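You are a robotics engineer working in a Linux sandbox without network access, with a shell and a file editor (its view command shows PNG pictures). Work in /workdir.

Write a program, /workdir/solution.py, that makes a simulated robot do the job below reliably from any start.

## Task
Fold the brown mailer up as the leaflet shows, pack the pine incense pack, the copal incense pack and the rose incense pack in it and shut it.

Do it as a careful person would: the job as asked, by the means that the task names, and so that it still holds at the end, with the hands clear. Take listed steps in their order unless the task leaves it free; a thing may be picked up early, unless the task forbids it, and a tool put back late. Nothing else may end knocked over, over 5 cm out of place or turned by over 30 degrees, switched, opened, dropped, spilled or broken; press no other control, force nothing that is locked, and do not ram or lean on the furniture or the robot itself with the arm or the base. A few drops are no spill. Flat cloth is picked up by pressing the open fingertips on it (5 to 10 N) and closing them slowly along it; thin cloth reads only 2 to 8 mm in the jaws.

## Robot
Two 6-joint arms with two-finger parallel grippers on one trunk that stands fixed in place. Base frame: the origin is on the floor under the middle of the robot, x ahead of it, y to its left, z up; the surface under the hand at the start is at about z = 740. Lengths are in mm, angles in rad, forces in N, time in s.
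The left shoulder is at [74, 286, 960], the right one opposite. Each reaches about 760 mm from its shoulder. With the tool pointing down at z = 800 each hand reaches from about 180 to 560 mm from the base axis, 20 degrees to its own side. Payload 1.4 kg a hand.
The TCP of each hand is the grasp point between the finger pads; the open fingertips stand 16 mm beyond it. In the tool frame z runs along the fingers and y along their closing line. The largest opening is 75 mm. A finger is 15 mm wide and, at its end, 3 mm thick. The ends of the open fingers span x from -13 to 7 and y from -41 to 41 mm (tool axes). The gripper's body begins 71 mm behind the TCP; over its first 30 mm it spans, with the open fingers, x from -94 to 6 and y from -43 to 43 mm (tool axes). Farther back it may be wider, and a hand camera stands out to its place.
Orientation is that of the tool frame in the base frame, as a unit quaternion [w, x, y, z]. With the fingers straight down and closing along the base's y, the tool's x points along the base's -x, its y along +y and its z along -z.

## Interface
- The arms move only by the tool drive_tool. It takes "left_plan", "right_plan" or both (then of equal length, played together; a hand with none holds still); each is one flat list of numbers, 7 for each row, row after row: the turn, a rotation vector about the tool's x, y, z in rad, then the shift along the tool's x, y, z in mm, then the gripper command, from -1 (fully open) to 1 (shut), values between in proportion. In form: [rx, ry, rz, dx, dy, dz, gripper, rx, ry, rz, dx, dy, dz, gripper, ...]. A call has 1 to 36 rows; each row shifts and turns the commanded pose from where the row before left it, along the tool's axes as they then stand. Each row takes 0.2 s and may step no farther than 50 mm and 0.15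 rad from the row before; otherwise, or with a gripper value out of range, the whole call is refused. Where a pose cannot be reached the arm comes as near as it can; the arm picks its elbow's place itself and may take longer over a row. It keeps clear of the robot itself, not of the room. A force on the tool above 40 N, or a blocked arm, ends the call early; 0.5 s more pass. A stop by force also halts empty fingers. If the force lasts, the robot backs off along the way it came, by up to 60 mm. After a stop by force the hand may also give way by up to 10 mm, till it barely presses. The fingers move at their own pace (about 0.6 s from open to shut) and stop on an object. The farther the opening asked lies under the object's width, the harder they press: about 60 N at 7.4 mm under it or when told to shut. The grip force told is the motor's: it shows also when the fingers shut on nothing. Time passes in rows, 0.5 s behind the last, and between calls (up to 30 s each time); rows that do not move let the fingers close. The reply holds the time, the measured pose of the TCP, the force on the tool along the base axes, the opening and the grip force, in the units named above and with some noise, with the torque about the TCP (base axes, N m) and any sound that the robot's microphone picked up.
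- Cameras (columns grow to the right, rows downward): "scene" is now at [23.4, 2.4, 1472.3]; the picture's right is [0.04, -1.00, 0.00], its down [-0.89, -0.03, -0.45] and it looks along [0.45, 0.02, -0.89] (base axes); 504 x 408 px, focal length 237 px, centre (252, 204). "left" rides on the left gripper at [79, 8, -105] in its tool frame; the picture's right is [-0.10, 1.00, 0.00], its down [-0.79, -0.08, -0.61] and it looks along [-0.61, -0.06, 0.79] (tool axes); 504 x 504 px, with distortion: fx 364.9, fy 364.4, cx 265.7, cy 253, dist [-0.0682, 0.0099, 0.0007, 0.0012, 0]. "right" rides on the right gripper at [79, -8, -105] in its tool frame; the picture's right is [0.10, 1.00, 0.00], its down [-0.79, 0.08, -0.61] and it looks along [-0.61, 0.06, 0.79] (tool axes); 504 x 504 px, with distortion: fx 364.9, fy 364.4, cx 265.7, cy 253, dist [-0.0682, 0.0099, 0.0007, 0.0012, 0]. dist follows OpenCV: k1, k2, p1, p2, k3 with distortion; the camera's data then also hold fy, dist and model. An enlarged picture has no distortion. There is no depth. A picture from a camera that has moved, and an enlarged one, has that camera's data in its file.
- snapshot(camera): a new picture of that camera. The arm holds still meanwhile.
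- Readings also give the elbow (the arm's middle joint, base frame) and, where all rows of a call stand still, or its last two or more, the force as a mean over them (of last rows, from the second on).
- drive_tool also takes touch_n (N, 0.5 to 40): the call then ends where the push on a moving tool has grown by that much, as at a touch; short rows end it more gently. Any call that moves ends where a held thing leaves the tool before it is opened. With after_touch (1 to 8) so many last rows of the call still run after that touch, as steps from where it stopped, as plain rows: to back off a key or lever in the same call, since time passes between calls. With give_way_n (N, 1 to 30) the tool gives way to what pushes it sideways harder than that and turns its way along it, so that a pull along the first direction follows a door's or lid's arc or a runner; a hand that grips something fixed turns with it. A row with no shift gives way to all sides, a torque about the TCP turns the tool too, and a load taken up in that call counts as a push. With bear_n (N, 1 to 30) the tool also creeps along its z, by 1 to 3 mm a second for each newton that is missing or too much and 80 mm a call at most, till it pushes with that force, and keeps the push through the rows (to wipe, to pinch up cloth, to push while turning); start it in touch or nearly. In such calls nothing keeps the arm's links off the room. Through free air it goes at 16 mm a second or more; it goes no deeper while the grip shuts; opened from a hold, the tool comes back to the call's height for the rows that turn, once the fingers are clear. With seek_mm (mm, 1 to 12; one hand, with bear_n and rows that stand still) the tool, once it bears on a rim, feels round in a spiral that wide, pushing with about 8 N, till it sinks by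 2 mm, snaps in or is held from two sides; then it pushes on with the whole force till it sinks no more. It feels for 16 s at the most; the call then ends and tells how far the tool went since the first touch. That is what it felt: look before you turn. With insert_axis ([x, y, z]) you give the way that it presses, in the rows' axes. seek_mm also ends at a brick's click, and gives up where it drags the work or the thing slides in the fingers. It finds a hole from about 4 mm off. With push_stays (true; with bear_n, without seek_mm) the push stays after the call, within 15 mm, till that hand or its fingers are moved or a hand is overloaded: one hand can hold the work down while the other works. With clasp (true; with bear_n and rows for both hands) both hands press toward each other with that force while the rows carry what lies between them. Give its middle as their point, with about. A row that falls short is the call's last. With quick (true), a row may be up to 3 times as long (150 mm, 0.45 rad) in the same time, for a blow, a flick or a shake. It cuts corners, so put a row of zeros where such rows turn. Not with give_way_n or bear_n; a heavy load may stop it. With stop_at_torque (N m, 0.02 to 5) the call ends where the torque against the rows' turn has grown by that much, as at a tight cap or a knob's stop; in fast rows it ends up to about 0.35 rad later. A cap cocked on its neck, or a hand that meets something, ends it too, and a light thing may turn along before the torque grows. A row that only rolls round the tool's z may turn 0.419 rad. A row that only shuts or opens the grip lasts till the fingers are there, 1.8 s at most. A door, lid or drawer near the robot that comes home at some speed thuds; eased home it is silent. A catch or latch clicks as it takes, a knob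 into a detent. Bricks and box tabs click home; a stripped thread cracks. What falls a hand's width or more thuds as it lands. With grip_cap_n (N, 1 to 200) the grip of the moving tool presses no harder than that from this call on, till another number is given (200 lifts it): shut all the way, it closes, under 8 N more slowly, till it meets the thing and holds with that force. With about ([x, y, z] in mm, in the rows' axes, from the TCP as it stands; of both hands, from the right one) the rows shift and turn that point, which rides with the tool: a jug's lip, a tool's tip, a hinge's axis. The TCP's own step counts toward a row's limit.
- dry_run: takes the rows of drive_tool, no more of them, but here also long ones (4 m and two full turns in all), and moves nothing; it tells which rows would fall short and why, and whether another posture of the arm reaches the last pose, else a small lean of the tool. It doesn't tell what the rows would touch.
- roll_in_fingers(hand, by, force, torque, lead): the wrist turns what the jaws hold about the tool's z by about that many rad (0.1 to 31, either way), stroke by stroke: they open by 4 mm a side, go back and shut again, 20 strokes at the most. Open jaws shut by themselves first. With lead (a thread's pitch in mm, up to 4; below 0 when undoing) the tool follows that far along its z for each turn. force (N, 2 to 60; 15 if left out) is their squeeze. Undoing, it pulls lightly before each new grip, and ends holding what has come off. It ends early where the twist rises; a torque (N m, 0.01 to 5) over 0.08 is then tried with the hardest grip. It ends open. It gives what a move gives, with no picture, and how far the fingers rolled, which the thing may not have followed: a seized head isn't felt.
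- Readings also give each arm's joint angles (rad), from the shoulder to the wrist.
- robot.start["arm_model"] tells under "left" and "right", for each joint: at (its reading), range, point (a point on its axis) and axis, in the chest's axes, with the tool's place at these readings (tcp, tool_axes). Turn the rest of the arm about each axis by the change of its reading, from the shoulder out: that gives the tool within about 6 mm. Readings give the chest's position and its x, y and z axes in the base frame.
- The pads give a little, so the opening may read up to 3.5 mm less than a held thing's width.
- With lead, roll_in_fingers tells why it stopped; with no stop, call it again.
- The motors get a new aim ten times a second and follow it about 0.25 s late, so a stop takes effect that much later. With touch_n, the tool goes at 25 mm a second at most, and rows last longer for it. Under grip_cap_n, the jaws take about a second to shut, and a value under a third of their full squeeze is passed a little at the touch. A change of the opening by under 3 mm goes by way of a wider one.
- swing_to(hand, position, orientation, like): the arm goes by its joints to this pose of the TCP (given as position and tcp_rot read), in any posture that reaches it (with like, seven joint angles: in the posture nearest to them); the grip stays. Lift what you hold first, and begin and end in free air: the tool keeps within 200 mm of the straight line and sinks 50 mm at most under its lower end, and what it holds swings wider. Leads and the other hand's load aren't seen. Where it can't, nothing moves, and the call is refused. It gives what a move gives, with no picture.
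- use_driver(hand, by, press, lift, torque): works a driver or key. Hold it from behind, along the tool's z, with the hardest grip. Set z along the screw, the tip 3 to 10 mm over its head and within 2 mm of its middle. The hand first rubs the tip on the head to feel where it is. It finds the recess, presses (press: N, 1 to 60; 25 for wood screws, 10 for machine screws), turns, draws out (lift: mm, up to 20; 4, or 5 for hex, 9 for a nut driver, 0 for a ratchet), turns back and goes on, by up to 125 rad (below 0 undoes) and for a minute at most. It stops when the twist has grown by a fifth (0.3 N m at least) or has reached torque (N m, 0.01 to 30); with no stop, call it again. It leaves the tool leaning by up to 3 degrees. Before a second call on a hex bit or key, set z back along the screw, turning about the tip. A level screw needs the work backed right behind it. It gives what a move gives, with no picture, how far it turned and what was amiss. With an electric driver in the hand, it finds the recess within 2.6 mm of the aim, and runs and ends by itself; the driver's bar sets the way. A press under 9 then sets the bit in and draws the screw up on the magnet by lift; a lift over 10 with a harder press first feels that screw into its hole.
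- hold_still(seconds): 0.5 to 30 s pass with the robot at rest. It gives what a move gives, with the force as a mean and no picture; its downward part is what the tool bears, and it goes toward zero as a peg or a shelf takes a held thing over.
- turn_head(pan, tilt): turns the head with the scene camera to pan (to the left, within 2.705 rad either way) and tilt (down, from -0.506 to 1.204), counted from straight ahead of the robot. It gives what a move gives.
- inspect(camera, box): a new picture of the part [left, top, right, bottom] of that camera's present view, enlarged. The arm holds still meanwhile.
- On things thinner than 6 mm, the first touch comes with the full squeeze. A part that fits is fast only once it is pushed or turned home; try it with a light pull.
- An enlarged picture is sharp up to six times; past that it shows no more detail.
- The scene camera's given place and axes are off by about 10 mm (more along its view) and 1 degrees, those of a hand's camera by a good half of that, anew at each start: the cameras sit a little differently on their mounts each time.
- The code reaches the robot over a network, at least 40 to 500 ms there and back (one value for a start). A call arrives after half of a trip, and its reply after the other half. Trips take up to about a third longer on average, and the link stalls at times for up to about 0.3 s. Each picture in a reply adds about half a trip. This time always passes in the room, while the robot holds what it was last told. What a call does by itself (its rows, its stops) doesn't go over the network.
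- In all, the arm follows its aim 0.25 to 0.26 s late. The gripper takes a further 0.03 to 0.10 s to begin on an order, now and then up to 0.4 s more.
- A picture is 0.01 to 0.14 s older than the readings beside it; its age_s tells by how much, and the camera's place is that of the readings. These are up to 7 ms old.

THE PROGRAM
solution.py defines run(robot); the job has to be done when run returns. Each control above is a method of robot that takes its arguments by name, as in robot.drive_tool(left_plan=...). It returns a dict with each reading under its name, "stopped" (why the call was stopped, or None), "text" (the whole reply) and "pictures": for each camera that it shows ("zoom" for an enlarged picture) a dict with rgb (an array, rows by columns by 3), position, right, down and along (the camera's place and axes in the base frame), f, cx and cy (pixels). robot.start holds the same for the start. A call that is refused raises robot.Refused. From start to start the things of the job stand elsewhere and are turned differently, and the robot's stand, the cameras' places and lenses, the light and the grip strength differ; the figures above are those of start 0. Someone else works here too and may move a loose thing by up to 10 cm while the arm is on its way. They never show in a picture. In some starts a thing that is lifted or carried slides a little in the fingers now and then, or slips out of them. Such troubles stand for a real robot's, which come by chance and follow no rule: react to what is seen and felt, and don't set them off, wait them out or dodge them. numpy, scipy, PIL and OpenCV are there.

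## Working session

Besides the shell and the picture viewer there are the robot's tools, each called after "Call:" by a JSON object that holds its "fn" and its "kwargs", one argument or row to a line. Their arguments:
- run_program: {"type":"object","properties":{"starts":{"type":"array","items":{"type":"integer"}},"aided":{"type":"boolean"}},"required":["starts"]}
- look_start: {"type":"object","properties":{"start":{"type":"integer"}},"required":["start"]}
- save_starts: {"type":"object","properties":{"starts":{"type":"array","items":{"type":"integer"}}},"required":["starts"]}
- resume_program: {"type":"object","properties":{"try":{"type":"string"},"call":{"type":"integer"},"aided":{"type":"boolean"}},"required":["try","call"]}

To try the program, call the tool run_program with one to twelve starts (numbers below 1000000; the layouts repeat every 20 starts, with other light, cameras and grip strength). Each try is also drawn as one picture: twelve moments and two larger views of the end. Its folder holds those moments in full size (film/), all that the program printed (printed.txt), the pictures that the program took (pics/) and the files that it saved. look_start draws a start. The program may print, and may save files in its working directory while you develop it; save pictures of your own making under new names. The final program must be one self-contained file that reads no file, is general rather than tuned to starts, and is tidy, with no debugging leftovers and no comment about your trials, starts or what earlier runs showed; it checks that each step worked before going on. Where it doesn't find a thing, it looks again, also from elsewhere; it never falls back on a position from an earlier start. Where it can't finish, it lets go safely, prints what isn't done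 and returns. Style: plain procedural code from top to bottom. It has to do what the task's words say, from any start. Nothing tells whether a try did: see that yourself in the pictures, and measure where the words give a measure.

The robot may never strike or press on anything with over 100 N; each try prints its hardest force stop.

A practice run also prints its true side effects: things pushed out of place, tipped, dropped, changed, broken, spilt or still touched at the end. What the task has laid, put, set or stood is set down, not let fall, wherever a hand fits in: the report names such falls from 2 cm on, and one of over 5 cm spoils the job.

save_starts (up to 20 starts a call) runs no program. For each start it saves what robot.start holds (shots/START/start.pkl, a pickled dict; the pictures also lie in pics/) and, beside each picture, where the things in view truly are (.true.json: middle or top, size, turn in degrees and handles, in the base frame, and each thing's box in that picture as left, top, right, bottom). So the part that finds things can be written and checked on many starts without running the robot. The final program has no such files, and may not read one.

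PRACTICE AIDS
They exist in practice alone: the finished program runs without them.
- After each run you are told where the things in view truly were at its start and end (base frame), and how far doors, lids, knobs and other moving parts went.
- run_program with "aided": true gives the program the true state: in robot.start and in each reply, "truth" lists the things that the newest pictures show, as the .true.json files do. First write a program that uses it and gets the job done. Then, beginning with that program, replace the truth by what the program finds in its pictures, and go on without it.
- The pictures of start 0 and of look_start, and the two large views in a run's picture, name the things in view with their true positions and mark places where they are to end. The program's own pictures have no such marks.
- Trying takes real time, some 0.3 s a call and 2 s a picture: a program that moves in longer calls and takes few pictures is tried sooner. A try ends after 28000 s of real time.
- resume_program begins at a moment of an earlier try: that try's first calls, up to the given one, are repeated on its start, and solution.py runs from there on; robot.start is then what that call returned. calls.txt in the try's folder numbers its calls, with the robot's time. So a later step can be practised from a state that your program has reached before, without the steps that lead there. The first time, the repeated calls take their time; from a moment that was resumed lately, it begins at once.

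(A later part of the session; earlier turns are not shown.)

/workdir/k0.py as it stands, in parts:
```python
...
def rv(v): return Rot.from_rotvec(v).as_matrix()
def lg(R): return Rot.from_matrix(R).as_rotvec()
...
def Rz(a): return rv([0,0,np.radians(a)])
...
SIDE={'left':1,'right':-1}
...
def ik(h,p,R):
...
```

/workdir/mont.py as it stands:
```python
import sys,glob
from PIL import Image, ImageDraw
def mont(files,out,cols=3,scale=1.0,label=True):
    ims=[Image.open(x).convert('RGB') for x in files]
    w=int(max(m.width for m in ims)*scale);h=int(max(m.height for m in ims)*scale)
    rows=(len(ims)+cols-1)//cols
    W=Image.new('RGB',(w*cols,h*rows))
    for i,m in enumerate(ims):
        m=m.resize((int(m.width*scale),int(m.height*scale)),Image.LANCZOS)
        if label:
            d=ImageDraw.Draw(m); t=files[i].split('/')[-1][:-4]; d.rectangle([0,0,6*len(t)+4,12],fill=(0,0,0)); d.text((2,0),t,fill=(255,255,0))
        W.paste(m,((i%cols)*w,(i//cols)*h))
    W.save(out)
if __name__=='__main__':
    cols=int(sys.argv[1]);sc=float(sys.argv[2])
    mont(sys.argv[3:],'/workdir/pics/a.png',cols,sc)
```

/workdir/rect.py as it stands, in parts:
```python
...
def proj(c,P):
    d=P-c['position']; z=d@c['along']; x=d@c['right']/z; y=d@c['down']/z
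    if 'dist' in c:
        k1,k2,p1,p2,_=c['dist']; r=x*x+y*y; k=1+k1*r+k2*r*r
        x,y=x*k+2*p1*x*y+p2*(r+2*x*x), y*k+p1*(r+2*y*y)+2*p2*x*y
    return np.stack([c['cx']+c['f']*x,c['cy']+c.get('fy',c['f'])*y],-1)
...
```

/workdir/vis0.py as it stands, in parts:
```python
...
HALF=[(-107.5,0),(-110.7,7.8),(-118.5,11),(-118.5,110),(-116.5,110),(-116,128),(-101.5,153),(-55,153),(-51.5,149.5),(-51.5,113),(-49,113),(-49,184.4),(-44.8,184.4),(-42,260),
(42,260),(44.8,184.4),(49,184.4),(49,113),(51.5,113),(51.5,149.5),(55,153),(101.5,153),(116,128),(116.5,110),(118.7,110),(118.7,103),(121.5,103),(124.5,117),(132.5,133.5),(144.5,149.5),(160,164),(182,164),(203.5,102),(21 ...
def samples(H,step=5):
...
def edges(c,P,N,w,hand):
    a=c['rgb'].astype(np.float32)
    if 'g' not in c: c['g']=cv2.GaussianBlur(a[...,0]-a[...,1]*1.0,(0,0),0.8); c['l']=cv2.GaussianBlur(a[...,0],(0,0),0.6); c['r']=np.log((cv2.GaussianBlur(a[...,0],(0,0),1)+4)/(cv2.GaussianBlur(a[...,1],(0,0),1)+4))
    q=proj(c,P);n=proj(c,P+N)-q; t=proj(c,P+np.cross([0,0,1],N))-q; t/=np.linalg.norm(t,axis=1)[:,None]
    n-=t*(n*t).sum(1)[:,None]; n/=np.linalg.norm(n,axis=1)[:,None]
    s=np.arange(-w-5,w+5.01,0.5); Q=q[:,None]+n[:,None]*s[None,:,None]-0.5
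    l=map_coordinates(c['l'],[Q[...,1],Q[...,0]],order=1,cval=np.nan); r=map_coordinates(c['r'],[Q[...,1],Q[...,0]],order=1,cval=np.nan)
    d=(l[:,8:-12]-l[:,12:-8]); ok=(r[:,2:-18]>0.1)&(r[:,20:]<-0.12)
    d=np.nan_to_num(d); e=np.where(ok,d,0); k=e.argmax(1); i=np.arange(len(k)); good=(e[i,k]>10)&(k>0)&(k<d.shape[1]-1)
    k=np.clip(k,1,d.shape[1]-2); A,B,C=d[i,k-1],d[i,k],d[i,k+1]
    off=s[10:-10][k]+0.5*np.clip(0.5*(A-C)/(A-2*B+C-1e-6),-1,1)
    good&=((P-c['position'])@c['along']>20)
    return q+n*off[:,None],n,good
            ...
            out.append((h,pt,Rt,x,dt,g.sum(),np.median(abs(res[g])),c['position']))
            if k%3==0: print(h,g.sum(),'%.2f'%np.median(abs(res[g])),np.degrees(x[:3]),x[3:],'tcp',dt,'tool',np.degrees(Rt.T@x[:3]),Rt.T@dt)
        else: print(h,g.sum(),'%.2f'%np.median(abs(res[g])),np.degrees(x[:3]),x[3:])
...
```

View /workdir/pics/a.png

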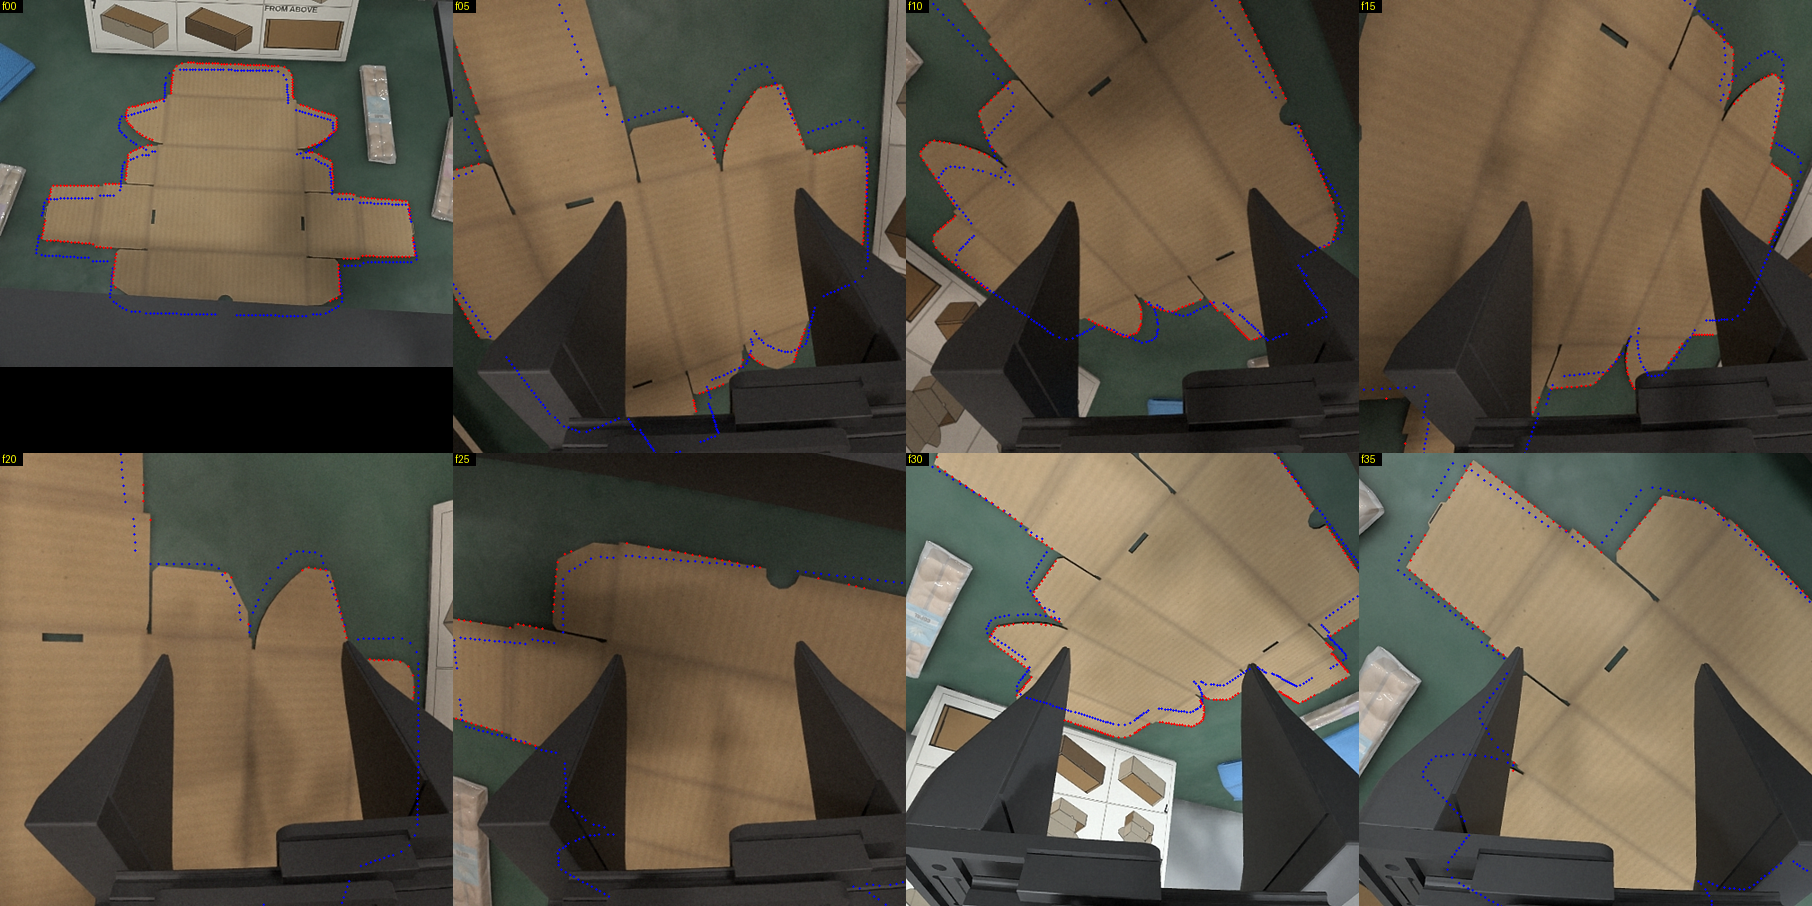

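```bash
cd /workdir; python3 - <<'E'
import re
s=open('vis0.py').read()
s=s.replace("    q=proj(c,P);n=","""    if 'th' not in c:
        v=c['r'][c['l']>30]; hi=np.percentile(v,90); c['th']=hi
    q=proj(c,P);n=""").replace("(r[:,2:-18]>0.1)&(r[:,20:]<-0.12)","(r[:,2:-18]>c['th']-0.15)&(r[:,20:]<c['th']-0.35)").replace("if k%3==0: print","if 0: print")
open('vis0.py','w').write(s)
E
python3 vis0.py
cat > cal0.py <<'E'
from vis0 import *
PT=np.array([[0,0,0],[20,0,0],[20,0,264],[-40,0,509],[-79.5,0,583],[-40,0,583.]]);AX=np.array([[0,0,1],[0,1,0],[0,1,0],[0,1,0],[1,0,0],[0,0,1.]])
def canon(h,q): s=SIDE[h]; return np.array([-s*q[0],q[1],q[2],q[3],-s*(q[4]-np.pi/2),-s*q[5]])
def fk(h,a):
    R=np.eye(3);t=np.array([60,300*SIDE[h],960.]);P=[];A=[];F=[]
    for i in range(6):
        P.append(t+R@PT[i]);A.append(R@AX[i])
        G=rv(a[i]*AX[i]); t=t+R@(PT[i]-G@PT[i]); R=R@G; F.append((R,t))
    return t+R@[4,0,749.25],R,P,A,F
COM=[([20,0,132],1.47,1),([-35,0,385],0.98,2),([-60,0,560],0.47,3),([-45,0,590],0.4,4),([-40,0,660],0.7,5)]
def grav(h,a):
    _,_,P,A,F=fk(h,a);T=np.zeros(6)
    for c,m,k in COM:
        w=F[k][1]+F[k][0]@c
        for j in range(k+1): T[j]+=np.cross(w-P[j],[0,0,-9.81e-3*m])@A[j]
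    return T
if __name__=='__main__':
 np.set_printoptions(precision=2)
 P0,N0,I=samples(HALF)
 for run in ['006_start3','006_start0']:
  D=pickle.load(open(f'runs/{run}/fit.pkl','rb'))
  for h in SIDE:
    d=[x for x in D if x[0]==h and x[5]>70]
    a=[canon(h,ik(h,x[1],x[2])) for x in d]; G=[grav(h,x) for x in a]
    for mode in [0,1,2]:
      def res(z,raw=False):
        o=[]
        for x,aa,g in zip(d,a,G):
            dq=z[:6].copy()
            if mode>=1: dq[1:5]+=z[12:16]*g[1:5]
            p0,R0=fk(h,aa)[:2]; p,R=fk(h,aa+dq)[:2]
            if mode>=2: p=rv(z[19:22])@(p-[60,300*SIDE[h],960])+[60,300*SIDE[h],960]+z[16:19]; R=rv(z[19:22])@R
            p=p-p0+x[1]+R@z[9:12];R=R@R0.T@x[2]@rv(z[6:9])
            o.append(np.r_[p-x[1]-x[4],np.degrees(lg(R@(rv(x[3][:3])@x[2]).T))*3])
        if raw: return np.array(o)
        return np.r_[np.ravel(o),z[:6]/.05,z[6:9]/.01,z[9:12]/4,z[12:16]/.02,z[16:19]/3,z[19:22]/.01]
      z=least_squares(res,np.zeros(22),x_scale='jac').x; r=res(z,1)
      print(run,h,len(d),mode,'rms',r.std(0)/[1,1,1,3,3,3],'off',np.degrees(z[:6]),'cam',np.degrees(z[6:9]),z[9:12],'flex',np.degrees(z[12:16]),z[16:19],np.degrees(z[19:]))
E
python3 cal0.py
```

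```text
scene 129 0.18 [-0.69  0.1  -1.27] [-6.54 -2.64  8.48]
scene 207 0.15 [-0.05  0.26  1.67] [-14.77  -5.38   9.97]
006_start3 left 6 0 rms [1.21 1.07 1.97 0.28 0.17 0.23] off [-0.73 -0.88  1.89 -3.03 -0.61 -0.33] cam [ 0.8  -0.16 -0.03] [ 0.32  0.83 -9.02] flex [0. 0. 0. 0.] [0. 0. 0.] [0. 0. 0.]
006_start3 left 6 1 rms [1.04 1.3  1.35 0.28 0.19 0.22] off [-0.76 -2.8   0.74 -3.04 -0.71 -0.39] cam [ 0.86 -0.03 -0.02] [ 0.36  0.55 -7.89] flex [ 0.2   0.23  0.33 -0.1 ] [0. 0. 0.] [0. 0. 0.]
006_start3 left 6 2 rms [0.61 0.75 0.62 0.18 0.11 0.13] off [-0.71 -0.97 -0.36 -2.16 -0.27 -0.62] cam [ 0.79  0.12 -0.02] [-0.15 -0.33 -6.44] flex [ 0.11  0.08  0.58 -0.02] [-5.06  4.58 -2.73] [ 0.21 -0.75 -0.03]
006_start3 right 9 0 rms [1.52 1.14 1.41 0.27 0.44 0.2 ] off [ 1.77 -0.71  1.01 -2.03  2.69 -1.23] cam [ 0.09 -0.42 -0.16] [ 2.16  7.1  -8.89] flex [0. 0. 0. 0.] [0. 0. 0.] [0. 0. 0.]
006_start3 right 9 1 rms [1.41 0.81 0.83 0.24 0.36 0.2 ] off [ 1.93 -3.01  0.55 -1.84  2.98 -1.04] cam [-0.17 -0.31 -0.15] [ 1.56  6.87 -5.8 ] flex [0.19 0.09 1.   0.06] [0. 0. 0.] [0. 0. 0.]
006_start3 right 9 2 rms [0.78 0.53 0.41 0.12 0.15 0.17] off [ 0.82 -2.04  0.26 -2.04  2.22 -1.92] cam [-0.07 -0.24 -0.18] [ 1.96  6.4  -7.84] flex [0.13 0.13 0.63 0.55] [-4.37  5.12 -0.34] [-0.46 -0.43  0.03]
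006_start0 left 14 0 rms [0.91 1.09 1.38 0.21 0.2  0.27] off [ 0.05  0.45  0.08  0.61 -1.12 -5.23] cam [-0.   -0.09 -0.1 ] [ 0.09 -6.63  2.37] flex [0. 0. 0. 0.] [0. 0. 0.] [0. 0. 0.]
006_start0 left 14 1 rms [0.56 0.7  1.06 0.19 0.2  0.27] off [ 0.04 -0.5  -0.86  0.79 -1.18 -5.24] cam [ 0.06 -0.01 -0.09] [-0.12 -7.27  4.26] flex [ 0.08  0.16  0.77 -0.49] [0. 0. 0.] [0. 0. 0.]
006_start0 left 14 2 rms [0.55 0.55 0.49 0.13 0.12 0.17] off [ 0.1  -0.24 -0.51  0.79 -0.44 -5.27] cam [ 0.07  0.06 -0.1 ] [-0.43 -6.88  3.47] flex [0.05 0.11 0.65 0.01] [ 0.14 -0.04 -0.94] [ 0.51 -0.76  0.  ]
006_start0 right 12 0 rms [1.7  1.88 1.63 0.22 0.24 0.22] off [-0.87  0.7  -0.74  1.08 -0.38 -2.64] cam [ 0.99  0.98 -0.01] [-0.09 -5.81  7.26] flex [0. 0. 0. 0.] [0. 0. 0.] [0. 0. 0.]
006_start0 right 12 1 rms [1.03 1.55 1.22 0.33 0.33 0.24] off [-0.81  2.06 -1.72  0.9  -0.07 -2.58] cam [ 0.71  0.96 -0.03] [ 1.51 -4.86  5.92] flex [-0.1   0.12  0.46 -0.56] [0. 0. 0.] [0. 0. 0.]
006_start0 right 12 2 rms [0.59 0.72 0.85 0.17 0.13 0.19] off [-0.14  0.42 -0.09  0.74 -0.7  -2.  ] cam [0.53 0.71 0.01] [ 1.9  -5.44  4.76] flex [0.01 0.08 0.44 0.15] [ 7.56  0.71 -1.74] [-0.42 -0.76 -0.01]
```

```bash
cd /workdir; cat > t.py <<'E'
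from vis0 import *
np.set_printoptions(precision=2)
for s in range(20):
    d=pickle.load(open(f'shots/{s}/start.pkl','rb'));o=''
    for h in ['scene','left','right']:
        a=cv2.GaussianBlur(d['pictures'][h]['rgb'].astype(np.float32),(0,0),1.5)+4
        f=np.stack([np.log(a[...,0]/a[...,1]),np.log(a[...,1]/a[...,2]),np.log(a[...,1])],-1)
        if h=='scene':
            t=[t for t in json.load(open(f'shots/{s}/pics/000_scene.true.json'))['things'] if t['name']=='brown mailer'][0]
            R=Rz(t['yaw']+90)
            g=lambda L:(lambda q:np.median(f[q[:,1],q[:,0]],0))(proj(d['pictures'][h],np.array(L)@R.T+t['centre']).astype(int))
            o+=f"{g([[0,0,0],[0,-50,0],[-60,0,0],[80,-50,0],[0,-150,0],[-60,-60,0],[160,-30,0]])} {g([[-100,200,0],[-90,-220,0],[100,190,0],[100,-190,0],[260,-150,0]])}"
        else:
            o+=f" | {np.median(f[380:420,60:140].reshape(-1,3),0)} {d['pictures'][h]['f']}"
    print(s,o)
E
python3 t.py; python3 mont.py 5 0.7 shots/{1,4,5,6,12}/pics/000_left.png shots/{1,4,5,6,12}/pics/000_right.png
```

```text
0 [0.16 0.29 4.72] [-0.19  0.11  4.42] | [0.05 0.04 3.82] 364.9 | [-0.    0.03  3.86] 364.9
1 [0.19 0.33 4.83] [-0.16  0.16  4.51] | [0.01 0.05 3.84] 364.9 | [0.08 0.12 4.11] 364.9
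2 [0.26 0.4  4.72] [0.09 0.18 4.69] | [0.06 0.13 3.65] 364.9 | [0.1  0.15 4.02] 364.9
3 [0.17 0.32 4.94] [-0.14  0.13  4.73] | [0.03 0.07 4.45] 364.9 | [0.13 0.13 3.95] 364.9
4 [0.13 0.38 4.75] [-0.22  0.22  4.3 ] | [0.06 0.14 3.59] 364.9 | [-0.02  0.06  3.89] 364.9
5 [0.32 0.38 4.57] [0.06 0.2  4.37] | [0.04 0.05 3.75] 364.9 | [0.07 0.06 3.71] 364.9
6 [0.2  0.29 4.65] [-0.15  0.12  4.32] | [-0.01  0.02  3.8 ] 364.9 | [0.04 0.04 3.73] 364.9
7 [0.17 0.33 5.06] [-0.16  0.17  4.6 ] | [-0.02  0.08  3.91] 364.9 | [0.07 0.1  4.03] 364.9
8 [0.22 0.34 4.8 ] [-0.13  0.16  4.51] | [0.02 0.04 3.65] 364.9 | [0.02 0.08 4.  ] 364.9
9 [0.25 0.34 4.75] [-0.07  0.13  4.44] | [0.02 0.02 4.01] 364.9 | [0.06 0.06 4.1 ] 364.9
10 [0.25 0.38 4.77] [-0.09  0.19  4.53] | [0.08 0.11 3.79] 364.9 | [0.04 0.03 4.08] 364.9
11 [0.19 0.33 4.87] [-0.15  0.17  4.42] | [0.   0.05 4.04] 364.9 | [-0.01  0.04  4.16] 364.9
12 [0.12 0.25 4.61] [-0.23  0.08  4.49] | [0.01 0.05 3.57] 364.9 | [-0.02  0.01  4.23] 364.9
13 [0.27 0.36 4.82] [-0.08  0.18  4.48] | [0.05 0.08 3.72] 364.9 | [0.1  0.11 3.65] 364.9
14 [0.25 0.33 4.56] [-0.09  0.15  4.33] | [-0.01  0.01  4.04] 364.9 | [0.06 0.12 3.79] 364.9
15 [0.2  0.34 4.59] [-0.    0.06  4.35] | [-0.    0.05  4.1 ] 364.9 | [-0.    0.07  3.84] 364.9
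16 [0.18 0.31 4.9 ] [-0.14  0.12  4.54] | [0.02 0.09 3.9 ] 364.9 | [0.04 0.06 4.07] 364.9
17 [0.12 0.25 4.94] [-0.17  0.07  4.59] | [0.07 0.07 3.68] 364.9 | [0.08 0.11 3.76] 364.9
18 [0.21 0.3  4.81] [-0.16  0.14  4.27] | [0.07 0.09 3.68] 364.9 | [0.05 0.04 3.87] 364.9
19 [0.18 0.35 4.85] [-0.14  0.15  4.64] | [0.02 0.1  4.11] 364.9 | [0.07 0.1  3.91] 364.9
```

View /workdir/pics/a.png

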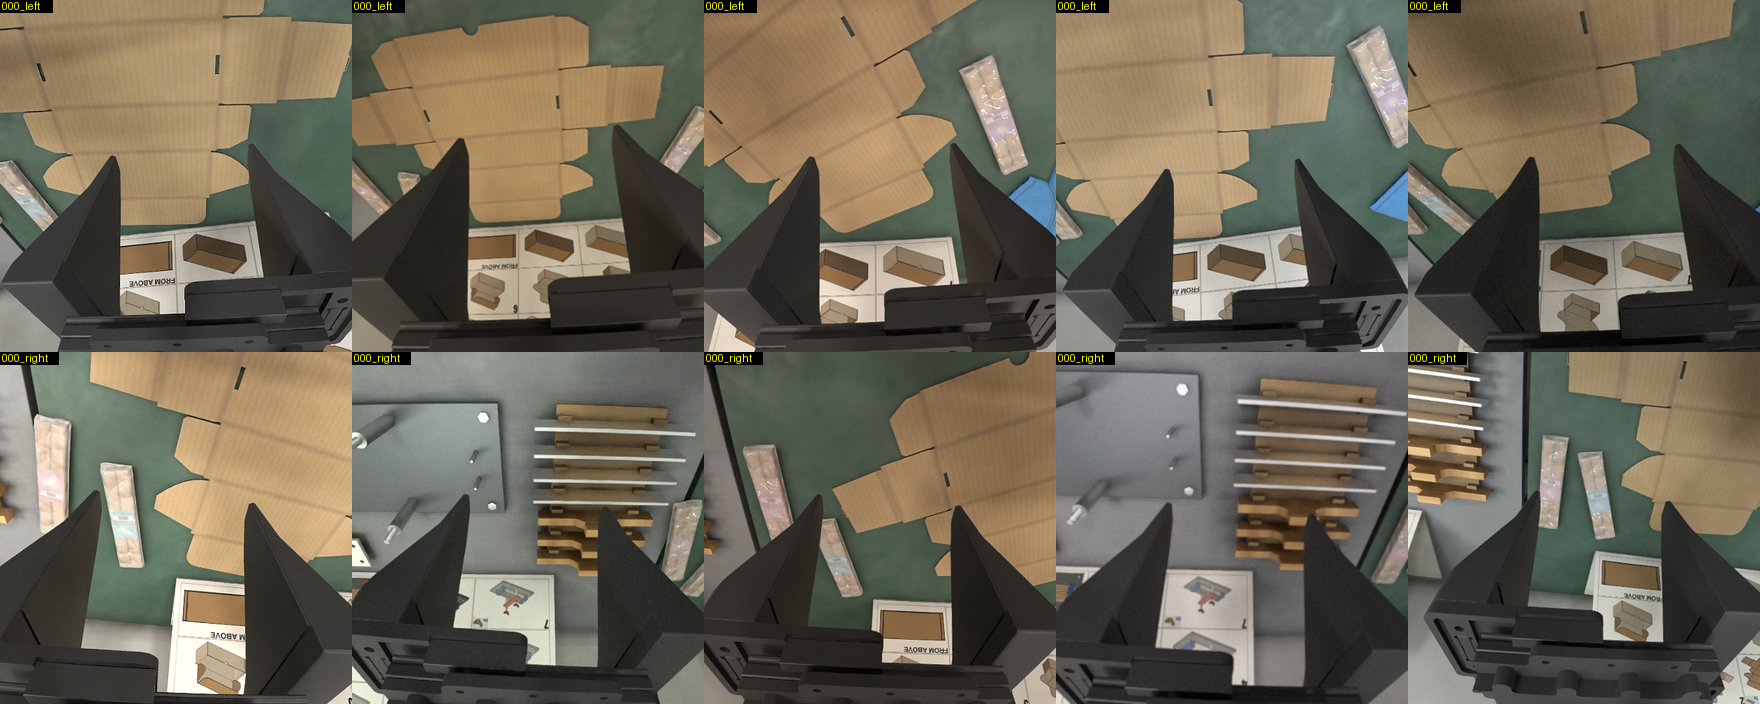

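```bash
cd /workdir; mkdir -p src state; cat > src/a_math.py <<'E'
"""Fold a roll-end mailer with two arms, pack three incense packs in it and shut it."""
import cv2
import numpy as np
from scipy.ndimage import map_coordinates
from scipy.optimize import least_squares
from scipy.spatial.transform import Rotation

# ---------------------------------------------------------------- geometry (mm, degrees)

TABLE = 740.0
SIDE = {"left": 1, "right": -1}
OTHER = {"left": "right", "right": "left"}
DOWN = np.diag([-1.0, 1.0, -1.0])
TIP = np.array([0.0, 0.0, 16.0])


def vec(*x):
    return np.array(x, float)


def unit(v):
    v = np.asarray(v, float)
    return v / np.linalg.norm(v, axis=-1, keepdims=True)


def rot(w):
    return cv2.Rodrigues(np.asarray(w, float))[0]


def rotvec(R):
    return Rotation.from_matrix(R).as_rotvec()


def turn(axis, degrees):
    return rot(unit(axis) * np.radians(degrees))


def rx(degrees):
    return turn((1, 0, 0), degrees)


def ry(degrees):
    return turn((0, 1, 0), degrees)


def rz(degrees):
    return turn((0, 0, 1), degrees)


def cos(degrees):
    return np.cos(np.radians(degrees))


def sin(degrees):
    return np.sin(np.radians(degrees))


def frame(z, x):
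    """Tool axes with the fingers along z and the camera side towards x."""
    z = unit(z)
    x = unit(np.asarray(x, float) - z * (z @ x))
    return np.c_[x, np.cross(z, x), z]


# ---------------------------------------------------------------- arm kinematics

JOINT_POINT = np.array([[0, 0, 0], [20, 0, 0], [20, 0, 264], [-40, 0, 509], [-79.5, 0, 583], [-40, 0, 583]])
JOINT_AXIS = np.array([[0, 0, 1], [0, 1, 0], [0, 1, 0], [0, 1, 0], [1, 0, 0], [0, 0, 1]], float)
JOINT_LOW = vec(-2.58, -1.535, 0.035, -1.535, -1.535, -2.059)
JOINT_HIGH = vec(2.58, 2.059, 3.054, 1.535, 1.535, 2.059)
LINK_MASS = ((1, (20, 0, 132), 1.5), (2, (-35, 0, 385), 1.0), (3, (-60, 0, 560), 0.5),
             (4, (-45, 0, 590), 0.4), (5, (-40, 0, 660), 0.7))
WRIST_TO_TCP = vec(44, 0, 166.25)


def shoulder(hand):
    return vec(60, 300 * SIDE[hand], 960)


def joints_for(hand, p, R):
    """Joint angles (zero: arm straight up) for a TCP pose; beyond reach, the stretched arm."""
    w = p - R @ WRIST_TO_TCP - shoulder(hand)
    swing = np.arctan2(w[1], w[0])
    local = rot((0, 0, -swing)) @ R
    yaw = -np.arcsin(np.clip(local[1, 2], -1, 1))
    pitch = (np.arctan2(local[0, 2], local[2, 2]) + 0.5) % (2 * np.pi) - 0.5
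    rest = (rot((0, pitch, 0)) @ rot((yaw, 0, 0))).T @ local
    x = np.hypot(w[0], w[1]) - 20 - 74 * np.sin(pitch)
    z = w[2] - 74 * np.cos(pitch)
    upper, fore = 264, np.hypot(60, 245)
    bend = np.arccos(np.clip((x * x + z * z - upper ** 2 - fore ** 2) / (2 * upper * fore), -1, 1))
    lift = np.arctan2(x, z) - np.arctan2(fore * np.sin(bend), upper + fore * np.cos(bend))
    elbow = bend + np.arctan2(60, 245)
    return vec(swing, lift, elbow, pitch - lift - elbow, yaw, np.arctan2(rest[1, 0], rest[0, 0]))


def reach_margin(hand, p, R):
    """How far (rad) the nearest joint is from its end; the stretched elbow counts as an end."""
    q = joints_for(hand, p, R)
    return min((q - JOINT_LOW).min(), (JOINT_HIGH - q).min(), q[2] - 0.45)


def links_at(hand, q):
    R, t, links = np.eye(3), shoulder(hand), []
    for point, axis, angle in zip(JOINT_POINT, JOINT_AXIS, q):
        step = rot(axis * angle)
        t = t + R @ (point - step @ point)
        R = R @ step
        links.append((R, t))
    return links


def tool_at(hand, q):
    R, t = links_at(hand, q)[-1]
    return t + R @ (JOINT_POINT[5] + WRIST_TO_TCP), R


def weight_torques(hand, q):
    links = links_at(hand, q)
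    points = np.array([t + R @ p for (R, t), p in zip(links, JOINT_POINT)])
    axes = np.array([R @ a for (R, _), a in zip(links, JOINT_AXIS)])
    torque = np.zeros(6)
    for k, centre, mass in LINK_MASS:
        arm = links[k][1] + links[k][0] @ centre - points[:k + 1]
        torque[:k + 1] += 9.81e-3 * mass * (arm[:, 0] * axes[:k + 1, 1] - arm[:, 1] * axes[:k + 1, 0])
    return torque

E
cat > t.py <<'E'
exec(open('src/a_math.py').read())
import pickle
np.set_printoptions(precision=2,suppress=True,linewidth=160)
for s in range(4):
    d=pickle.load(open(f'shots/{s}/start.pkl','rb'))
    for h in SIDE:
        q=d[h+'_tcp_rot'];R=Rotation.from_quat(q[1:]+q[:1]).as_matrix();p=np.array(d[h+'_position']);c=d['pictures'][h]
        a=joints_for(h,p,R)
        print(h,R.T@(c['position']-p),(R.T@np.c_[c['right'],c['down'],c['along']]).T.ravel().round(3)*10,weight_torques(h,a),tool_at(h,a)[0]-p)
E
python3 t.py
```

```text
left [  79.22    8.82 -104.74] [-0.98  9.95 -0.   -7.87 -0.78 -6.12 -6.1  -0.6   7.9 ] [ 0.    7.76  5.31  0.12 -0.    0.  ] [0. 0. 0.]
right [  78.8    -8.12 -104.85] [ 0.96  9.95  0.   -7.88  0.76 -6.11 -6.08  0.58  7.92] [0.   7.78 5.37 0.12 0.   0.  ] [0. 0. 0.]
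left [  77.88    7.24 -105.23] [-0.97  9.95 -0.   -7.87 -0.77 -6.12 -6.09 -0.6   7.91] [0.   7.43 5.37 0.13 0.   0.  ] [ 0. -0.  0.]
right [  79.71   -7.79 -105.2 ] [ 0.96  9.95 -0.01 -7.87  0.75 -6.13 -6.1   0.6   7.9 ] [ 0.    8.77  5.37  0.12 -0.   -0.  ] [ 0. -0. -0.]
left [  79.47    9.52 -104.74] [-0.98  9.95  0.01 -7.88 -0.77 -6.11 -6.08 -0.61  7.92] [0.   8.2  5.31 0.12 0.   0.  ] [ 0. -0. -0.]
right [  78.98   -8.17 -104.97] [ 0.97  9.95  0.   -7.88  0.77 -6.11 -6.09  0.59  7.91] [ 0.    7.26  5.36  0.12  0.   -0.  ] [0. 0. 0.]
left [  79.77    6.67 -104.59] [-0.99  9.95 -0.03 -7.87 -0.8  -6.12 -6.09 -0.58  7.91] [0.   8.98 5.38 0.13 0.01 0.  ] [-0.  0.  0.]
right [  79.01   -7.38 -104.87] [ 0.96  9.95 -0.01 -7.87  0.75 -6.12 -6.1   0.6   7.9 ] [ 0.    8.39  5.36  0.12  0.   -0.  ] [ 0. -0.  0.]
```

```bash
cd /workdir; cat > src/b_see.py <<'E'

# ---------------------------------------------------------------- pictures

def view_of(picture):
    """A picture as a camera (place p, axes R, lens) with its brightness and colour maps."""
    rgb = picture["rgb"].astype(np.float32)
    soft = np.log(cv2.GaussianBlur(rgb, (0, 0), 1.2) + 4)
    red, warm = soft[..., 0] - soft[..., 1], soft[..., 0] - soft[..., 2]
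    brown = (warm > np.percentile(warm, 88)) & (soft[..., 0] > 3.5)
    return {"p": np.array(picture["position"], float),
            "R": np.c_[picture["right"], picture["down"], picture["along"]],
            "f": vec(picture["f"], picture.get("fy", picture["f"])),
            "c": vec(picture["cx"], picture["cy"]) - 0.5,
            "dist": picture.get("dist", np.zeros(5)),
            "rgb": picture["rgb"],
            "light": np.log(cv2.GaussianBlur(rgb[..., 0], (0, 0), 0.6) + 25),
            "red": red - np.median(red[brown]),
            "warm": warm - np.median(warm[brown])}


def project(view, points):
    d = (points - view["p"]) @ view["R"]
    depth = np.maximum(d[..., 2], 1.0)
    x, y = np.clip(d[..., 0] / depth, -1.5, 1.5), np.clip(d[..., 1] / depth, -1.5, 1.5)
    k1, k2, p1, p2 = view["dist"][:4]
    r = x * x + y * y
    k = 1 + k1 * r + k2 * r * r
    bent = np.stack([x * k + 2 * p1 * x * y + p2 * (r + 2 * x * x),
                     y * k + p1 * (r + 2 * y * y) + 2 * p2 * x * y], -1)
    return bent * view["f"] + view["c"]


def rays(view, pixels):
    lens = np.array([[view["f"][0], 0, view["c"][0]], [0, view["f"][1], view["c"][1]], [0, 0, 1]])
    flat = cv2.undistortPoints(np.asarray(pixels, float).reshape(-1, 1, 2), lens, np.asarray(view["dist"], float))[:, 0]
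    return np.c_[flat, np.ones(len(flat))] @ view["R"].T


def on_plane(view, pixels, z):
    d = rays(view, pixels)
    return view["p"] + d * ((z - view["p"][2]) / d[:, 2:])


def sample(image, pixels, outside=np.nan):
    return map_coordinates(image, [pixels[..., 1], pixels[..., 0]], order=1, cval=outside)


def shifted(view, x):
    """The view with its camera turned by x[:3] and moved by x[3:]."""
    return dict(view, R=rot(x[:3]) @ view["R"], p=view["p"] + x[3:6])


def card_map(view):
    """+1 where a pixel is card brown, -1 where it is table green, 0 elsewhere."""
    card = (view["red"] > -0.12) & (view["warm"] > -0.2)
    return card.astype(np.float32) - (view["red"] < -0.29)


# ---------------------------------------------------------------- the flat blank
# Box axes: x from the front wall to the lid, y to the left, z up, origin under the floor's middle.

CARD = 3.0
HALF_OUTLINE = np.array([
    (-118.5, 11), (-118.5, 110), (-116.5, 110), (-116, 128), (-101.5, 153), (-55, 153), (-51.5, 149.5),
    (-49, 155), (-49, 184.4), (-44.8, 184.4), (-42, 260), (42, 260), (44.8, 184.4), (49, 184.4), (49, 155),
    (51.5, 149.5), (55, 153), (101.5, 153), (116, 128), (116.5, 110), (121.5, 110), (124.5, 117),
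    (132.5, 133.5), (144.5, 149.5), (160, 164), (182, 164), (203.5, 102), (210.6, 102), (210.6, 97.5),
    (255, 97), (265, 94.3), (272.5, 87), (275.5, 77), (275.5, 0)])


def outline_points(step=5.0):
    """Points on the top edge of the flat blank, and their outward normals."""
    points, normals = [], []
    for a, b in zip(HALF_OUTLINE[:-1], HALF_OUTLINE[1:]):
        length = np.linalg.norm(b - a)
        tx, ty = (b - a) / length
        for s in np.arange(3, length - 2.9, step) if length > 9 else ():
            x, y = a + vec(tx, ty) * s
            if y < 259 or abs(x) > 13:
                points += [(x, y, CARD), (x, -y, CARD)]
                normals += [(-ty, tx, 0), (-ty, -tx, 0)]
    return np.array(points), np.array(normals)


def in_room(box, points):
    """Box coordinates to the room's, for a box at (x, y, turn)."""
    return np.asarray(points, float) @ rz(box[2]).T + (box[0], box[1], TABLE)


def in_box(box, points):
    return (np.asarray(points, float) - (box[0], box[1], TABLE)) @ rz(box[2])


def outline_edges(view, box, reach):
    """Where the blank's outline meets the table in the picture: points, pixels and normals."""
    local, outward = outline_points()
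    points, outward = in_room(box, local), outward @ rz(box[2]).T
    at = project(view, points)
    along = unit(project(view, points + np.cross((0, 0, 1), outward)) - at + 1e-9)
    across = project(view, points + outward) - at
    across = unit(across - along * (across * along).sum(1, keepdims=True) + 1e-9)
    steps = np.arange(-reach - 5, reach + 5.1, 0.5)
    line = at[:, None] + across[:, None] * steps[None, :, None]
    light, kind = np.exp(sample(view["light"], line)), sample(card_map(view), line, 0)
    drop = np.nan_to_num(light[:, 9:-11] - light[:, 11:-9])
    fits = np.where((kind[:, 3:-17] > 0.5) & (kind[:, 20:] < -0.5), drop, 0)
    rows, best = np.arange(len(at)), fits.argmax(1)
    found = (fits[rows, best] > 6) & (best > 0) & (best < drop.shape[1] - 1)
    best = np.clip(best, 1, drop.shape[1] - 2)
    a, b, c = drop[rows, best - 1], drop[rows, best], drop[rows, best + 1]
    offset = steps[10:-10][best] + 0.5 * np.clip(0.5 * (a - c) / np.minimum(a - 2 * b + c, -1e-6), -1, 1)
    return local[found], (at + across * offset[:, None])[found], across[found]


def edge_misses(view, box, edges):
    local, pixels, across = edges
    return ((project(view, in_room(box, local)) - pixels) * across).sum(1)


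def outline_score(view, kinds, box, margin=7):
    local, outward = outline_points(12)
    inner, outer = in_room(box, local - margin * outward), in_room(box, local + margin * outward)
    return (sample(kinds, project(view, inner), 0) - sample(kinds, project(view, outer), 0)).mean() / 2


def search_blank(view):
    """Rough place of the flat blank in a view from above, and how well it matches."""
    xs, ys = np.arange(0, 900, 4.0), np.arange(-600, 600, 4.0)
    grid = np.stack(np.broadcast_arrays(xs[None], ys[:, None], TABLE), -1)
    kinds = sample(card_map(view), project(view, grid), 0).astype(np.float32)
    whole = np.r_[HALF_OUTLINE, HALF_OUTLINE[::-1] * (1, -1)]
    best = (-1, None)
    for degrees in range(-50, 51, 2):
        shape = np.zeros((161, 161), np.uint8)
        cv2.fillPoly(shape, [np.round(whole @ rz(degrees)[:2, :2].T / 4 + 80).astype(np.int32)], 1)
        rim = cv2.dilate(shape, np.ones((9, 9), np.uint8)) - shape
        core = shape - cv2.erode(shape, np.ones((9, 9), np.uint8))
        match = cv2.filter2D(kinds, -1, (core / core.sum() - rim / rim.sum()).astype(np.float32) / 2,
                             borderType=cv2.BORDER_CONSTANT)
        row, column = np.unravel_index(match.argmax(), match.shape)
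        if match[row, column] > best[0]:
            best = (match[row, column], vec(xs[column], ys[row], degrees))
    return best


def fit_blank(view, box, reaches=(12, 6, 3)):
    """Place of the flat blank seen by a camera whose pose is known, and the number of matching points."""
    for reach in reaches:
        edges = outline_edges(view, box, reach)
        if len(edges[0]) < 20:
            return box, 0
        box = least_squares(lambda b: edge_misses(view, b, edges), box, loss="cauchy", f_scale=reach / 5).x
    return box, int((abs(edge_misses(view, box, edges)) < 1).sum())


def fit_camera(view, box, rough):
    """Edges of the blank in a view whose camera pose is uncertain; None if they don't match."""
    x = np.zeros(6)
    if rough:
        local, outward = outline_points(10)
        pair = in_room(box, np.stack([local - 6 * outward, local + 6 * outward]))
        kinds, best = card_map(view), -np.inf
        moves = np.stack(np.meshgrid(*[np.arange(-72, 73, 4.0)] * 2), -1).reshape(-1, 1, 1, 2)
        for roll in np.radians(np.arange(-10, 11, 2.5)):
            seen = sample(kinds, project(shifted(view, np.r_[view["R"][:, 2] * roll, 0, 0, 0]), pair) + moves, 0)
            score = (seen[:, 0] - seen[:, 1]).sum(1)
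            if score.max() > best:
                best, (du, dv) = score.max(), moves[score.argmax(), 0, 0] / view["f"]
                x[:3] = view["R"] @ (0.9 * dv, -0.9 * du, roll)
    for reach in (16, 10, 5, 3, 3):
        edges = outline_edges(shifted(view, x), box, reach)
        if len(edges[0]) < 40:
            return None
        x = least_squares(lambda x: np.r_[edge_misses(shifted(view, x), box, edges), x[:3] * 3 * reach, x[3:] * reach / 60],
                          x, loss="cauchy", f_scale=reach / 6, x_scale=[0.01] * 3 + [3] * 3).x
    close = abs(edge_misses(shifted(view, x), box, edges)) < 1
    return (x, tuple(part[close] for part in edges)) if close.sum() >= 40 and close.mean() > 0.7 else None

E
cat > t.py <<'E'
exec(open('src/a_math.py').read());exec(open('src/b_see.py').read())
import pickle,time,json
np.set_printoptions(precision=2,suppress=True,linewidth=160)
for s in range(20):
    d=pickle.load(open(f'shots/{s}/start.pkl','rb'))
    t=[t for t in json.load(open(f'shots/{s}/pics/000_scene.true.json'))['things'] if t['name']=='brown mailer'][0]
    B=vec(*t['centre'][:2],t['yaw']+90)
    t0=time.time();sc,b=search_blank(view_of(d['pictures']['scene']))
    o=f"{s} {sc:.2f} {b-B} {time.time()-t0:.1f}"
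    for h in SIDE:
        r=fit_camera(view_of(d['pictures'][h]),B,True)
        o+=f" | {np.degrees(r[0][:3])} {r[0][3:]} {len(r[1][0])}" if r else ' | -'
    print(o,round(time.time()-t0,1))
E
python3 t.py
```

```text
0 0.47 [17. -2. -3.] 0.3 | [ 1.64 -0.35  5.63] [ -2.21 -18.48  -4.94] 184 | [0.28 2.19 1.65] [ 6.8  -9.46 -2.  ] 75 0.8
1 0.44 [31.  3.  0.] 0.2 | [-0.1   0.5  -3.93] [-1.66  9.82  1.25] 163 | [-1.71  1.38  0.6 ] [12.79  4.96 -9.76] 108 0.7
2 0.40 [-10.   0.   0.] 0.2 | [ 1.06 -1.8  -2.99] [-5.84 -0.23  0.4 ] 151 | [1.52 2.16 0.07] [ 3.46 -3.61  6.27] 102 0.7
3 0.56 [ 6. 18.  1.] 0.3 | - | [-2.   -2.42  2.76] [-7.68  5.92  6.67] 82 0.7
4 0.51 [7. 8. 1.] 0.3 | [-1.27 -3.22  0.37] [  3.45  -8.97 -10.84] 251 | - 0.7
5 0.62 [-1. -7.  0.] 0.3 | [1.2  0.97 3.03] [ 1.51  0.48 -0.67] 137 | [-0.34  1.1   0.  ] [ 4.16 -1.62  4.97] 123 0.8
6 0.58 [ 15. -13.   1.] 0.3 | [ 1.27 -0.18 -2.3 ] [-11.11   6.29   4.4 ] 150 | - 0.7
7 0.39 [23. -8. -1.] 0.3 | [ 0.27 -0.23  0.  ] [-1.71  0.92 -1.01] 209 | [ 2.51 -0.72  2.9 ] [ 1.59 -7.8  -8.92] 61 0.8
8 0.60 [-3. -3.  0.] 0.3 | [ 1.71 -3.73 -3.37] [-1.86  3.68 -3.56] 152 | [-1.94 -0.72  2.97] [-6.52 -3.61 -7.3 ] 130 0.8
9 0.47 [-15.  -1.   0.] 0.3 | [-0.75 -2.13 -0.41] [-8.5  -5.17 -7.85] 174 | [-2.28  0.84  1.22] [ 4.19 -4.09 -1.03] 123 0.8
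10 0.43 [ -7. -27.   0.] 0.3 | [ 2.97 -1.56  0.67] [-2.93  2.07 -9.56] 157 | [-1.11  1.99 -4.13] [11.96  9.91  5.26] 99 0.8
11 0.52 [-1.  0. -1.] 0.3 | [-1.13  0.74 -0.7 ] [-8.43  1.94  7.53] 244 | [1.83 0.75 0.16] [-0.95  6.75 -0.72] 41 0.7
12 0.37 [-14. -17.   0.] 0.3 | [-0.64 -1.65 -1.49] [-1.04 -8.97 -8.59] 144 | [0.56 0.81 3.04] [ -0.8  -10.5   13.04] 103 0.7
13 0.49 [ -8. -19.   0.] 0.2 | [-1.63  0.55  0.92] [-2.36 -5.76 -1.66] 221 | [-2.26  0.7  -0.1 ] [1.56 5.78 3.46] 92 0.7
14 0.46 [ -5. -13.   0.] 0.2 | [-4.7  -4.71  0.27] [-21.74  -5.75   3.98] 147 | [-0.78  2.35 -4.48] [ 7.88 -1.88 -5.39] 113 0.7
15 0.44 [ 3.  0. -1.] 0.3 | [0.57 0.84 7.96] [ -3.34 -18.08   7.75] 180 | [-2.17 -1.78  1.02] [-7.47 -3.41 -5.62] 97 0.7
16 0.41 [22.  2. -1.] 0.2 | [-0.29 -0.2  -0.09] [ 2.88  4.56 -1.85] 169 | [-2.37 -1.25  1.  ] [-11.14  -9.4    1.06] 69 0.7
17 0.47 [ 9. 23. -2.] 0.3 | [2.71 0.4  1.65] [8.03 1.54 2.56] 142 | [-0.6   1.53 -0.71] [ 1.25  1.55 -0.19] 155 0.7
18 0.52 [-2. 11.  1.] 0.3 | [ 1.75  0.73 -1.78] [ 2.98  3.37 -0.46] 229 | - 0.7
19 0.40 [16. -9. -1.] 0.3 | [ 2.22 -0.74 -2.79] [-1.44  0.51 -1.15] 176 | [-0.8   0.19  2.74] [ 3.63 -6.17 -5.76] 150 0.7
```

```bash
cd /workdir; cat > t.py <<'E'
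exec(open('src/a_math.py').read());exec(open('src/b_see.py').read())
import pickle
from PIL import Image
k=0
for run in ['006_start3','006_start0']:
    s,L=pickle.load(open(f'runs/{run}/cal.pkl','rb'))
    for h in SIDE:
        A=np.array([r['pictures'][h]['rgb'] for n,r in L if n==h])
        m=np.percentile(A,80,axis=0).astype(np.uint8)
        g=m[...,0]<80
        for x0,x1 in [(100,260),(280,450)]:
            ys,xs=np.nonzero(g[150:300,x0:x1]); y=ys.min(); x=xs[ys==y].mean()+x0; y+=150; x=int(x)
            Image.fromarray(m[y-15:y+65,x-40:x+40]).resize((400,400),Image.BICUBIC).save(f'pics/t{k}.png');k+=1
E
python3 t.py; python3 mont.py 4 1 pics/t[0-7].png
```

```text
(no output)
```

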